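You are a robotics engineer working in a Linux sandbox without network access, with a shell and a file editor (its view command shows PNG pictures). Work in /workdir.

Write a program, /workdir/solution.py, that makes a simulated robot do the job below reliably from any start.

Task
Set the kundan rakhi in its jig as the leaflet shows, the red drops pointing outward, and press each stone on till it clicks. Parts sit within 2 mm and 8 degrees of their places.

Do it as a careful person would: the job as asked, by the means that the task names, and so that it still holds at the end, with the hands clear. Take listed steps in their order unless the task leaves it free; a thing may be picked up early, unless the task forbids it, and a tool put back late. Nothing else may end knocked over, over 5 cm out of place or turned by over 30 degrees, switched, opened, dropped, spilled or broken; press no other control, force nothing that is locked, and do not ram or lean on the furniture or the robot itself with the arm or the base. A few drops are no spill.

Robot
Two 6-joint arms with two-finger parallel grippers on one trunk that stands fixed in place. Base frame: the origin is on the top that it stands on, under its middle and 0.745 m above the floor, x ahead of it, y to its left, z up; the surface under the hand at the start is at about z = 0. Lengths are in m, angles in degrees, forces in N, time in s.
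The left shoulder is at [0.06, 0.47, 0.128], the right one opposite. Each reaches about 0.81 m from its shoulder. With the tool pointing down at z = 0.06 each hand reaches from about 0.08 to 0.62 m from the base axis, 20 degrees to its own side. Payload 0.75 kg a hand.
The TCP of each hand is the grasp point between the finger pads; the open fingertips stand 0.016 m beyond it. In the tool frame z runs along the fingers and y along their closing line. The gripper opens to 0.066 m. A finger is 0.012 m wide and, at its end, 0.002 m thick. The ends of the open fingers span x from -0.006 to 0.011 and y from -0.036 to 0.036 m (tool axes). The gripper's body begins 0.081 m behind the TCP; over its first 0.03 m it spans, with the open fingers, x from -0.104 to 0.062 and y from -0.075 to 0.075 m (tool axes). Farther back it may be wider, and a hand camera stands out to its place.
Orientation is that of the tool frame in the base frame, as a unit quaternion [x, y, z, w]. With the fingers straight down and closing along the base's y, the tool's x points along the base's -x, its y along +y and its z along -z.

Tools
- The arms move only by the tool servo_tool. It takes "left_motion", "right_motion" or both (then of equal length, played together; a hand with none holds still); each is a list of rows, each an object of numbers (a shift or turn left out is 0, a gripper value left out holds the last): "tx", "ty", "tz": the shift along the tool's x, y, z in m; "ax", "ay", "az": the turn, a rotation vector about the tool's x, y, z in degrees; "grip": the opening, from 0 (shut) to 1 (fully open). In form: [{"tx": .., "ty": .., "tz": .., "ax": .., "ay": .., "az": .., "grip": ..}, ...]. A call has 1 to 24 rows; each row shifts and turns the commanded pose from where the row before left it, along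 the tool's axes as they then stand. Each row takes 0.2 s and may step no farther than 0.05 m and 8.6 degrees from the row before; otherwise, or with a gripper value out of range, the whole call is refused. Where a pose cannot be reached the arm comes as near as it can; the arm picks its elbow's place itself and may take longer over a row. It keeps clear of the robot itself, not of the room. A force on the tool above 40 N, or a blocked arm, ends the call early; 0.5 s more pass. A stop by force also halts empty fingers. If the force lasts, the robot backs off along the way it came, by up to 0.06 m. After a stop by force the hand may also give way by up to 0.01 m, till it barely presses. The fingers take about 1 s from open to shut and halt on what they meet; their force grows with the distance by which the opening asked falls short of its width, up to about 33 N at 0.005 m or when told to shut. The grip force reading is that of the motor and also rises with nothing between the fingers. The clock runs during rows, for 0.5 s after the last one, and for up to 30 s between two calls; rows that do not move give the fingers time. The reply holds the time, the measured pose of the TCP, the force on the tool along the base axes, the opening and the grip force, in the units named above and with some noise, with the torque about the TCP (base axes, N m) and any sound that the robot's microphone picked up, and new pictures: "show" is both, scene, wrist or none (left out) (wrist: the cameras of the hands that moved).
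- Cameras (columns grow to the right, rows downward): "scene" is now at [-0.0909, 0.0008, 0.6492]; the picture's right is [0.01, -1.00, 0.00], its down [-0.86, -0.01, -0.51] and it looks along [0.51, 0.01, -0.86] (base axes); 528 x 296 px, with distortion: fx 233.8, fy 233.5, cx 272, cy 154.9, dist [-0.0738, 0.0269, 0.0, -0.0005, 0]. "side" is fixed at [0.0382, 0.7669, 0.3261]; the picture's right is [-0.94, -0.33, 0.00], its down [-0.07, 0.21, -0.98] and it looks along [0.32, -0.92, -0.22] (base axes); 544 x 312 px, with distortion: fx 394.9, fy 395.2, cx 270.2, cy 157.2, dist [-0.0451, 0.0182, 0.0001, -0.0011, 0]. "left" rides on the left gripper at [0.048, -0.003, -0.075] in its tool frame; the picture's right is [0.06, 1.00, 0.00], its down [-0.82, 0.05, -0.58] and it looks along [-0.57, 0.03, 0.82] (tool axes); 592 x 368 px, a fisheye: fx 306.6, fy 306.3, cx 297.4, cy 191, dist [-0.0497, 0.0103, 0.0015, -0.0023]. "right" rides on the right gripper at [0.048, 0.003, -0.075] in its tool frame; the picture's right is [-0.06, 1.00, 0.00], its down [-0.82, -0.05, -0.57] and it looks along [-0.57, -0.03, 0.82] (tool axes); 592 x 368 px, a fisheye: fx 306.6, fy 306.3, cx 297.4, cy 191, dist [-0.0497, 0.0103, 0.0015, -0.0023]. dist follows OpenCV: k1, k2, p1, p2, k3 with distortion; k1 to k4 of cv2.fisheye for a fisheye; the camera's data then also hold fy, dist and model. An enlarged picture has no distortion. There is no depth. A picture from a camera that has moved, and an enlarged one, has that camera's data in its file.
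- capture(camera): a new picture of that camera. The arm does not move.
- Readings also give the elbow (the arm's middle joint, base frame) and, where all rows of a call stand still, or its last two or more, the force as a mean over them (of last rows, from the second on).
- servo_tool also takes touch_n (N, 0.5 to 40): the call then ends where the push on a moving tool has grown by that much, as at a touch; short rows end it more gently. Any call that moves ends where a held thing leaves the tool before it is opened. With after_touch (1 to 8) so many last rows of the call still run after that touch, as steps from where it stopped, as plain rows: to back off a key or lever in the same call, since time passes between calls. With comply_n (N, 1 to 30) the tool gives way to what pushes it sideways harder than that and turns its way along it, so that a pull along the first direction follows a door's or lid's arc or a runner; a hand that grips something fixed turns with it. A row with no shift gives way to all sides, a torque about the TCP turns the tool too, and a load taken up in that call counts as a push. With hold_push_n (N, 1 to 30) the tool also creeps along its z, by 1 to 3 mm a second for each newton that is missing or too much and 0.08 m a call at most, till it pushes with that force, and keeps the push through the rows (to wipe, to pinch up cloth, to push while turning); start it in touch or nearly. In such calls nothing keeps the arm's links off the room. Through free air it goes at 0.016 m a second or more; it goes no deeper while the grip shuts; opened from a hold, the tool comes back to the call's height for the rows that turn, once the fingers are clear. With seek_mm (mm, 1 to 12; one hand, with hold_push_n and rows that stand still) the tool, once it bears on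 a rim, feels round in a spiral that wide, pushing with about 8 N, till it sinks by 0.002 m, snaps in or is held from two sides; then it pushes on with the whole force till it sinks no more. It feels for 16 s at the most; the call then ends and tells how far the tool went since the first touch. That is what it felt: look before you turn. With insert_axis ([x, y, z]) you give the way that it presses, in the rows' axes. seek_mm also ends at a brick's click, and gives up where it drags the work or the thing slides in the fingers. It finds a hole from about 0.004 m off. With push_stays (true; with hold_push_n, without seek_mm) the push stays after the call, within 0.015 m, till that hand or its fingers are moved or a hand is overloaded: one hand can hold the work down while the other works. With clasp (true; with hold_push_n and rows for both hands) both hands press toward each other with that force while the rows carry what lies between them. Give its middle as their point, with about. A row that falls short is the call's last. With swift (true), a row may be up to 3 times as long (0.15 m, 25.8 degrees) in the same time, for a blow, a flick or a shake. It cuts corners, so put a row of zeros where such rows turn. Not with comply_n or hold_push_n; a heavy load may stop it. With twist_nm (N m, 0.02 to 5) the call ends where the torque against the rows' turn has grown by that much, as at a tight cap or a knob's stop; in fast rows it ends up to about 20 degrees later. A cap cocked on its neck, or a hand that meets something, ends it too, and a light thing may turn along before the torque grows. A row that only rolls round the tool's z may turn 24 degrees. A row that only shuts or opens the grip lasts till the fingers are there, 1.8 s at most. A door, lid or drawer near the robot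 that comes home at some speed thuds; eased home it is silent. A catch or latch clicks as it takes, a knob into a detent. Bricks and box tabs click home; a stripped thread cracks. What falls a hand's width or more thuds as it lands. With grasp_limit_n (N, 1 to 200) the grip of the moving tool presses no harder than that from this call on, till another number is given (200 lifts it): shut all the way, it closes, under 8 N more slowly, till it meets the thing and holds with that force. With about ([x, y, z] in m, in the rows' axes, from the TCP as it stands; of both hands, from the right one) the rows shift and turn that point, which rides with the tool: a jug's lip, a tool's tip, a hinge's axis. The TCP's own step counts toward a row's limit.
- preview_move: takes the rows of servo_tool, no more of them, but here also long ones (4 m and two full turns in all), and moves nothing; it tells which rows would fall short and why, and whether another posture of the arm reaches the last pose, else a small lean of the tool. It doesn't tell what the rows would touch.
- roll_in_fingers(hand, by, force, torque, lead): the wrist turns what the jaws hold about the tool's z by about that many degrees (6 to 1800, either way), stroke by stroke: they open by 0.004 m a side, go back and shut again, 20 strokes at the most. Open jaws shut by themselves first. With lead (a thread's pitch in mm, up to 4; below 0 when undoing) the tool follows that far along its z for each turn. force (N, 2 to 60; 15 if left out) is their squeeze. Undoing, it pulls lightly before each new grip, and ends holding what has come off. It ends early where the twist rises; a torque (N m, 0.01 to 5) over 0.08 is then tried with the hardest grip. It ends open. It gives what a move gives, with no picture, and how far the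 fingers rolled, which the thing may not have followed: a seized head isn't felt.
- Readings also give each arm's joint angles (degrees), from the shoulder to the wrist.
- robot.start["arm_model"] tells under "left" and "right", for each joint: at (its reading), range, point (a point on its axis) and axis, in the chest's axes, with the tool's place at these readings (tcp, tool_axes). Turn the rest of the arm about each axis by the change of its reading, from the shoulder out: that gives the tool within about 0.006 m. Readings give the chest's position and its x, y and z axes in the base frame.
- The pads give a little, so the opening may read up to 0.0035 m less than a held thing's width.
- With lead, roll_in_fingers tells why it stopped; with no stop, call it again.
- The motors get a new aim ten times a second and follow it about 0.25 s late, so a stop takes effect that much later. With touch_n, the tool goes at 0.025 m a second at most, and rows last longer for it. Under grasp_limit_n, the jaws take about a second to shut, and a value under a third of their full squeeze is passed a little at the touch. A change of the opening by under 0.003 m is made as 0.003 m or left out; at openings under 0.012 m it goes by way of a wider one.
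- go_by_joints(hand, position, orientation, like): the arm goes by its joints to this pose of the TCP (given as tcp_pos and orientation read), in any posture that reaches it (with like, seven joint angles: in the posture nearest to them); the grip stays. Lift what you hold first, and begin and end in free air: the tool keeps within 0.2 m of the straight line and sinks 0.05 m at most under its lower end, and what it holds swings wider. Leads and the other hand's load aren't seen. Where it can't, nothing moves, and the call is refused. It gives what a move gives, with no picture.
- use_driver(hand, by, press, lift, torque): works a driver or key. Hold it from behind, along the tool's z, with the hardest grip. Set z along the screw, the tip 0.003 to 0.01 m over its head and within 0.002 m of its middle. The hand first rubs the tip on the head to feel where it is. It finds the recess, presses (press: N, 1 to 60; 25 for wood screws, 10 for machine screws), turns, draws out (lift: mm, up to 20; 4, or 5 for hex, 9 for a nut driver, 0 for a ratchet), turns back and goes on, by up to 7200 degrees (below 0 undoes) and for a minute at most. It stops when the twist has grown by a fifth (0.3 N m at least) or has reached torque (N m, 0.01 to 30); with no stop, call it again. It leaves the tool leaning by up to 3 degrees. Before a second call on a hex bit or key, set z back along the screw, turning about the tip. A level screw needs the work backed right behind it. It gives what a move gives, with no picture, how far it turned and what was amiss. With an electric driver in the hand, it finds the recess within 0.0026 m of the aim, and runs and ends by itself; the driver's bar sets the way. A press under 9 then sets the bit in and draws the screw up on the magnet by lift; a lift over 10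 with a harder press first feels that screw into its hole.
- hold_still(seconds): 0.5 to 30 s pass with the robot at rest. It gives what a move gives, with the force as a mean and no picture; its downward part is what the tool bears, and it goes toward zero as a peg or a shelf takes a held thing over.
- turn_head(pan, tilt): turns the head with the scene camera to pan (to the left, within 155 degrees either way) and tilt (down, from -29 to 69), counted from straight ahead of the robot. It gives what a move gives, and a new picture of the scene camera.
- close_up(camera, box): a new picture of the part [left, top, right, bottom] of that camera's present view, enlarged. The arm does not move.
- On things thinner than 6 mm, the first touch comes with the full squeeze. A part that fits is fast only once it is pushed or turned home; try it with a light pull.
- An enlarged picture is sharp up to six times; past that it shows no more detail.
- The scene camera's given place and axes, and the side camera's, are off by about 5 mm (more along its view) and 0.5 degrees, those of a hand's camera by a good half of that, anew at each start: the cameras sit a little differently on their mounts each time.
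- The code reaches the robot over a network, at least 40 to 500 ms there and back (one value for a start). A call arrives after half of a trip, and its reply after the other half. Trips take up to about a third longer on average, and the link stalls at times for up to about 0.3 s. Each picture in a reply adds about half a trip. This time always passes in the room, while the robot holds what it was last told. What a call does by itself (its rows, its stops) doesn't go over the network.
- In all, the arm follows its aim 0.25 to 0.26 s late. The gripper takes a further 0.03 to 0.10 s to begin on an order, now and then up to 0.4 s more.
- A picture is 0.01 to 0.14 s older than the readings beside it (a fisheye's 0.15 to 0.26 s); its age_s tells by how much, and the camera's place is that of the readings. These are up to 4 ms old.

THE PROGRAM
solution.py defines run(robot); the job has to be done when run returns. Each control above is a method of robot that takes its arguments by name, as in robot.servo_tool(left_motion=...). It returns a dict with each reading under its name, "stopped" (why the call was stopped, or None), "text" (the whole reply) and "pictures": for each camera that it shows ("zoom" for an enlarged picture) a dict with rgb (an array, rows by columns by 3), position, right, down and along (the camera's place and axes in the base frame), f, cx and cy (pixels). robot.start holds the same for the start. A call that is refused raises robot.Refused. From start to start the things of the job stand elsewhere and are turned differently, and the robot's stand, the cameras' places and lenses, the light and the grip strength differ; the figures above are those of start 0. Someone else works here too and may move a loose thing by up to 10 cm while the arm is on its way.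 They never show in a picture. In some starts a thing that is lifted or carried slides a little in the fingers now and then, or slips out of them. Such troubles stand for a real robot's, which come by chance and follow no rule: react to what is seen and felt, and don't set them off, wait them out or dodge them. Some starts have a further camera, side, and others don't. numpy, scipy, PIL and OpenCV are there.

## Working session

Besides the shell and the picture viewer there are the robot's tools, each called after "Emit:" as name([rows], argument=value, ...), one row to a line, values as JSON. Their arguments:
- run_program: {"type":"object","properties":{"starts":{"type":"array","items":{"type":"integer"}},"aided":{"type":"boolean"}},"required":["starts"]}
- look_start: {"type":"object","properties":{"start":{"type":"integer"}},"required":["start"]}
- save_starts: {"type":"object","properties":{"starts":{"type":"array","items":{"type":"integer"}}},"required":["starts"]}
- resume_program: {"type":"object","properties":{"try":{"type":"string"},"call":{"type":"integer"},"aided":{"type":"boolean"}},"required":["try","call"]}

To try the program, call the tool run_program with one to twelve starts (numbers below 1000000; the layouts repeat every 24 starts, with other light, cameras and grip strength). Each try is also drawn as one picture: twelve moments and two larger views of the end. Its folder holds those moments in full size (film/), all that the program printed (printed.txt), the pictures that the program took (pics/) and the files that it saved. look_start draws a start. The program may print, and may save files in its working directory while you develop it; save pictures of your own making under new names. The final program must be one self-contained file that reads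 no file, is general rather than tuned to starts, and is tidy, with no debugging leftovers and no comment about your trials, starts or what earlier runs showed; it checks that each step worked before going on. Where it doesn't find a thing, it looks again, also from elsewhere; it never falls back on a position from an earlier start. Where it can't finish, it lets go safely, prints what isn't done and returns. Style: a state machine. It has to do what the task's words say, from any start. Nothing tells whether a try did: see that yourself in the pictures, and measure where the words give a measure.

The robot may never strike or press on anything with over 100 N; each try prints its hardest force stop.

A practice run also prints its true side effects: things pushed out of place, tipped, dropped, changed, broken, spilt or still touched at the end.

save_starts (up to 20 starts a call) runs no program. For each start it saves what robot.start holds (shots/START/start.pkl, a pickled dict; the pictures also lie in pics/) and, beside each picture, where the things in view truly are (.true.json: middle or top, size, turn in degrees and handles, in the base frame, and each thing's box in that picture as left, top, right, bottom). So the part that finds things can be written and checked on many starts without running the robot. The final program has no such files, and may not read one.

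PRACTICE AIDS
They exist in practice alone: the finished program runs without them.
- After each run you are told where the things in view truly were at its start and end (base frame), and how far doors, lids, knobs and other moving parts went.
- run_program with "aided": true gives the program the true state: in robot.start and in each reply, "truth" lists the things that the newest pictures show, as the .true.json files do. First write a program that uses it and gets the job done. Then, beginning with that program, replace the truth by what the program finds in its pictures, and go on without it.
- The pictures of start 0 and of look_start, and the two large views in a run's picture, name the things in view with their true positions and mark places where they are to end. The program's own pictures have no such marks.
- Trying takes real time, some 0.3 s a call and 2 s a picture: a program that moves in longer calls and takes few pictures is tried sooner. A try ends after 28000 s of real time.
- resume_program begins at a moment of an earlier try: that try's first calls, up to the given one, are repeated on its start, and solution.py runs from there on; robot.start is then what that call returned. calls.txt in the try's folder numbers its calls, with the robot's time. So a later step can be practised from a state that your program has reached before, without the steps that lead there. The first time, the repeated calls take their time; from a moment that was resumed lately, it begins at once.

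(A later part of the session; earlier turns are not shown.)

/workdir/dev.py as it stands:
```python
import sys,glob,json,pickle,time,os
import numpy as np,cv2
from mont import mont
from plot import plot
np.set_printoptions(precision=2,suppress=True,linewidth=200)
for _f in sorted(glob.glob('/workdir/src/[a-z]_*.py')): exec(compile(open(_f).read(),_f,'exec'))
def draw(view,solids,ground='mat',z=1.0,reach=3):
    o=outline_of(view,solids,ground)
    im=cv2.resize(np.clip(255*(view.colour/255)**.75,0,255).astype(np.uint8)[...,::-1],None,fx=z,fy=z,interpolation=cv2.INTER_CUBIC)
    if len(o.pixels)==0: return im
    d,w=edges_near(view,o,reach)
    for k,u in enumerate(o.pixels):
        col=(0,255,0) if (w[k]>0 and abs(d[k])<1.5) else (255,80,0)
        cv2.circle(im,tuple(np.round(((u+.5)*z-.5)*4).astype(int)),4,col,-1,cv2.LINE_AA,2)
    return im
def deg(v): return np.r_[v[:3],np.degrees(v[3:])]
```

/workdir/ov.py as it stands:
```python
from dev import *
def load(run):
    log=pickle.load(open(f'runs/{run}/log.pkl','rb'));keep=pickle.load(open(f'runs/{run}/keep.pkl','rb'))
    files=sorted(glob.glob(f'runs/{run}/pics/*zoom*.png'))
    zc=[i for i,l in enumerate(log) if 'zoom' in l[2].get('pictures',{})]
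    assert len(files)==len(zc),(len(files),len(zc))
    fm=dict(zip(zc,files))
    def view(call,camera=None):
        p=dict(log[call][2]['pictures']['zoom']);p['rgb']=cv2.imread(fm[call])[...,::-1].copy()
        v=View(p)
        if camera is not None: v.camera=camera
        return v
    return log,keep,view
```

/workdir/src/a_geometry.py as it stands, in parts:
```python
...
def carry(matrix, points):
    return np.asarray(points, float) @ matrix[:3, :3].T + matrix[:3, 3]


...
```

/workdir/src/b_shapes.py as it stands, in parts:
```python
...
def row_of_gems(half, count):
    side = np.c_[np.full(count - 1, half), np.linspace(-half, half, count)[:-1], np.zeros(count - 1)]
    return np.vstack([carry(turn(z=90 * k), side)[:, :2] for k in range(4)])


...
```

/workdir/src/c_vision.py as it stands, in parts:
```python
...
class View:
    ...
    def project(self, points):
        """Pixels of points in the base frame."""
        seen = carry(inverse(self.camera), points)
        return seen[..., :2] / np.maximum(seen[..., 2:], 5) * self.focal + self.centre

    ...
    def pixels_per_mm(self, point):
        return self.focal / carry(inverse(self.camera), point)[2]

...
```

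View /workdir/pics/v1.png

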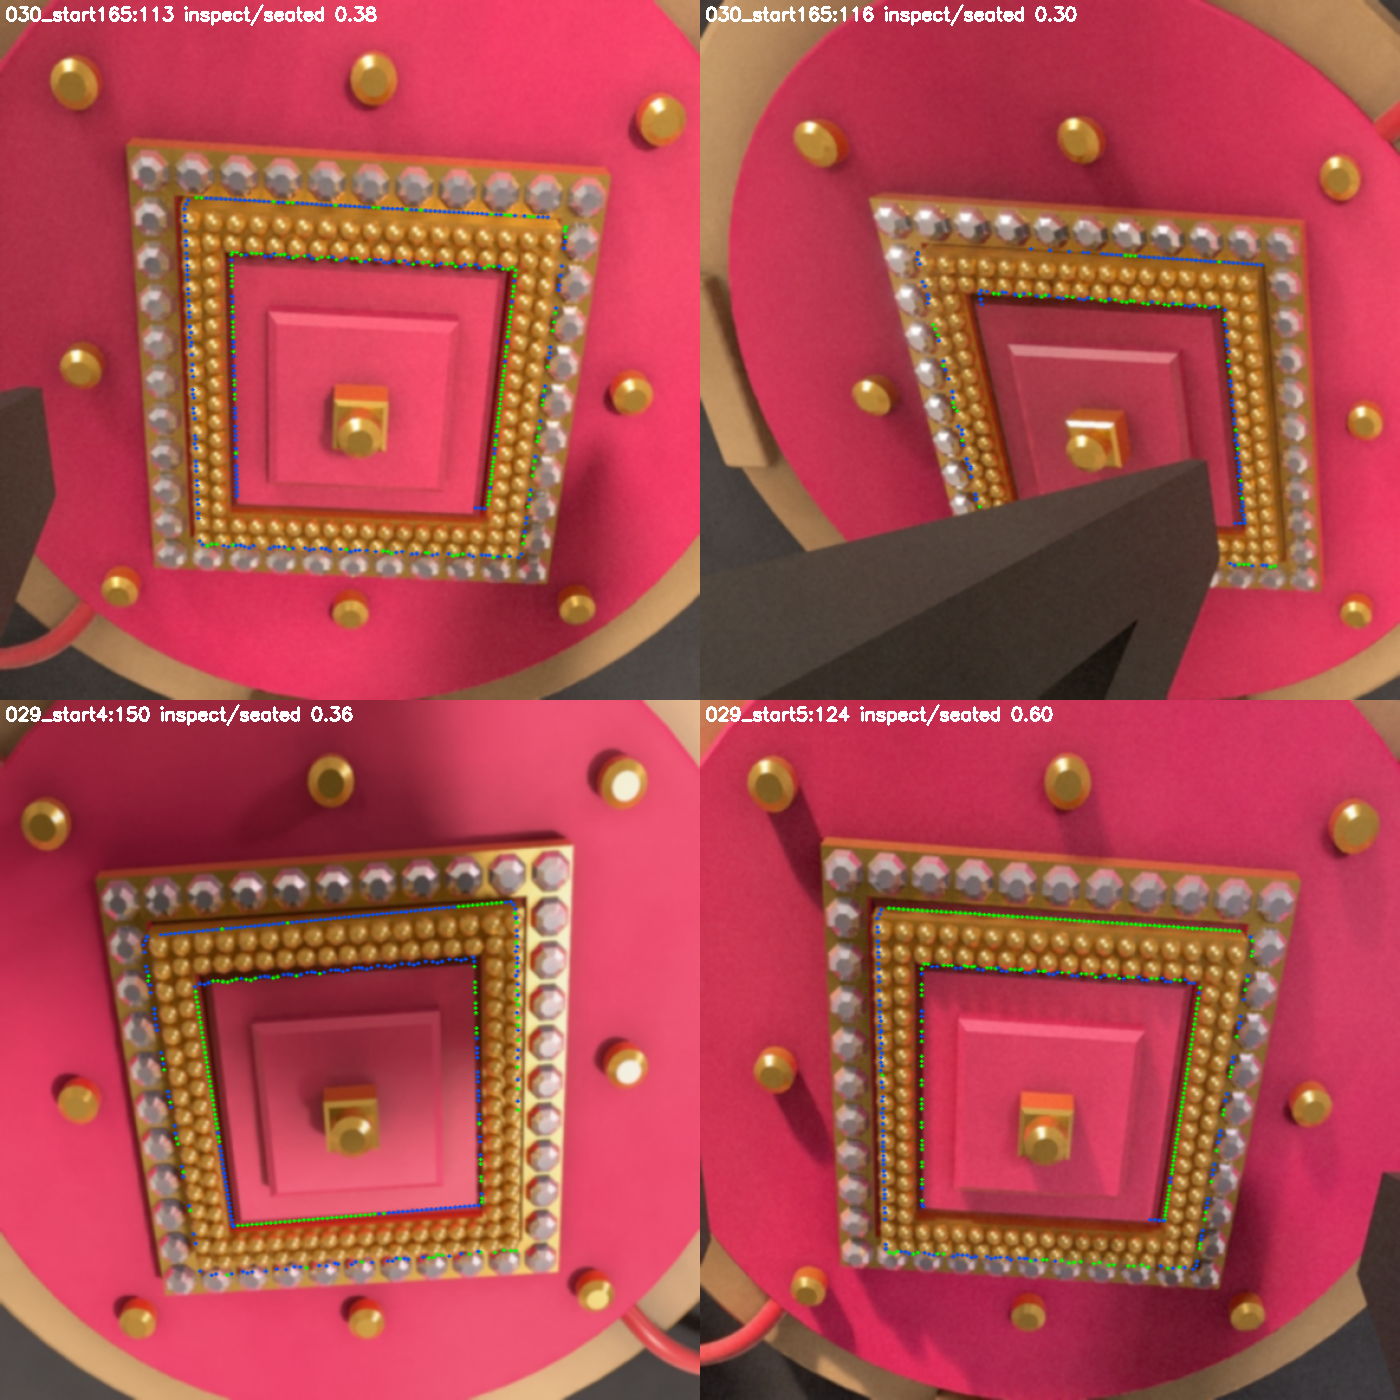

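```bash
cd /workdir && cat > t12.py <<'EOF'
from ov import *
rows = np.vstack([row_of_gems(16.46, 16), row_of_gems(14.28, 14)])
ims=[]
for spec in '030_start165:113 029_start4:150 029_start5:124 030_start139:90 030_start204:92 030_start204:76 028_start59:112 028_start53:95'.split():
    run,call=spec.split(':');log,keep,view=load(run);k=[k for k in keep if k['call']==int(call)][0]
    v=view(k['call'],k['camera'])
    c=v.project(carry(k['pose'],np.c_[rows,np.full(len(rows),3.94)]))
    s=v.pixels_per_mm(k['pose'][:3,3])
    g=np.linspace(-2.2,2.2,45);acc=[]
    for p in c:
        X,Y=np.meshgrid(p[0]+g*s,p[1]+g*s)
        acc.append(cv2.remap(v.tone[...,2].copy(),X.astype(np.float32),Y.astype(np.float32),cv2.INTER_LINEAR))
    a=np.median([x-x.mean() for x in acc],0)
    print(spec,round(s,1),a[22,::2])
    p=c[20].astype(int);h=int(5*s)
    crop=cv2.resize(v.colour[max(p[1]-h,0):p[1]+h,max(p[0]-h,0):p[0]+h,::-1],(270,270))
    ims.append(np.vstack([crop,np.dstack([cv2.resize(np.clip(128+a*300,0,255),(270,270))]*3)]))
cv2.imwrite('pics/t12.png',np.vstack([np.hstack(ims[:4]),np.hstack(ims[4:])]).astype(np.uint8))
EOF
python3 t12.py
```

```text
030_start165:113 8.3 [-0.01 -0.01 -0.18 -0.15 -0.18 -0.03  0.11  0.17  0.19  0.2   0.18  0.16  0.08 -0.04 -0.17 -0.16 -0.07  0.08  0.16  0.19  0.2   0.2   0.2 ]
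029_start4:150 8.3 [ 0.2   0.14  0.12  0.1   0.05 -0.02 -0.13 -0.09  0.03  0.04  0.03  0.07  0.1   0.16  0.21  0.18  0.12  0.07  0.04  0.03  0.05  0.03  0.06]
029_start5:124 8.1 [ 0.02 -0.   -0.14 -0.21 -0.05  0.07  0.17  0.21  0.24  0.25  0.24  0.17  0.04 -0.11 -0.17 -0.12  0.07  0.1   0.18  0.18  0.21  0.24  0.23]
030_start139:90 8.5 [ 0.25  0.25  0.24  0.19  0.08  0.09  0.09  0.15  0.2   0.23  0.29  0.33  0.33  0.29  0.25  0.19  0.03  0.02 -0.01 -0.01  0.12  0.18  0.19]
030_start204:92 8.5 [ 0.05  0.08  0.11  0.05  0.01 -0.07 -0.11 -0.11 -0.09  0.03  0.12  0.22  0.18  0.21  0.17  0.1   0.02 -0.02  0.01  0.01  0.04  0.07  0.06]
030_start204:76 8.5 [ 0.06  0.1   0.09 -0.01 -0.04 -0.04 -0.12 -0.05  0.03  0.15  0.21  0.27  0.28  0.21  0.2   0.08  0.   -0.01 -0.02  0.02  0.08  0.08  0.08]
028_start59:112 8.1 [ 0.09 -0.01 -0.14 -0.22 -0.17 -0.04  0.03  0.1   0.16  0.17  0.16  0.12  0.04 -0.1  -0.18 -0.13 -0.13 -0.04  0.02  0.13  0.14  0.16  0.13]
028_start53:95 8.3 [ 0.03 -0.05 -0.15 -0.22 -0.2  -0.12  0.02  0.08  0.15  0.21  0.19  0.13  0.08 -0.02 -0.09 -0.09 -0.05  0.04  0.13  0.18  0.21  0.22  0.2 ]
```

View /workdir/pics/t12.png

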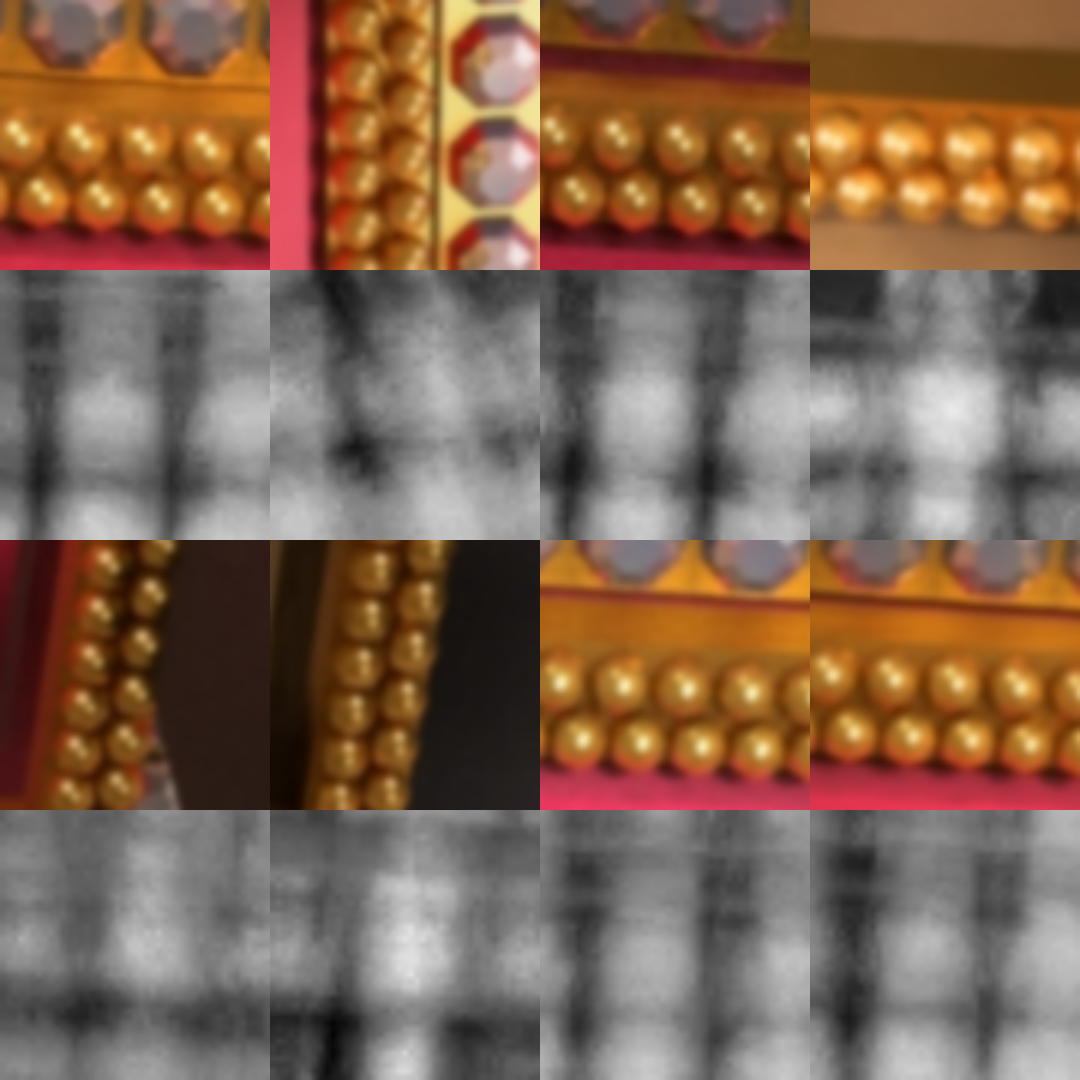

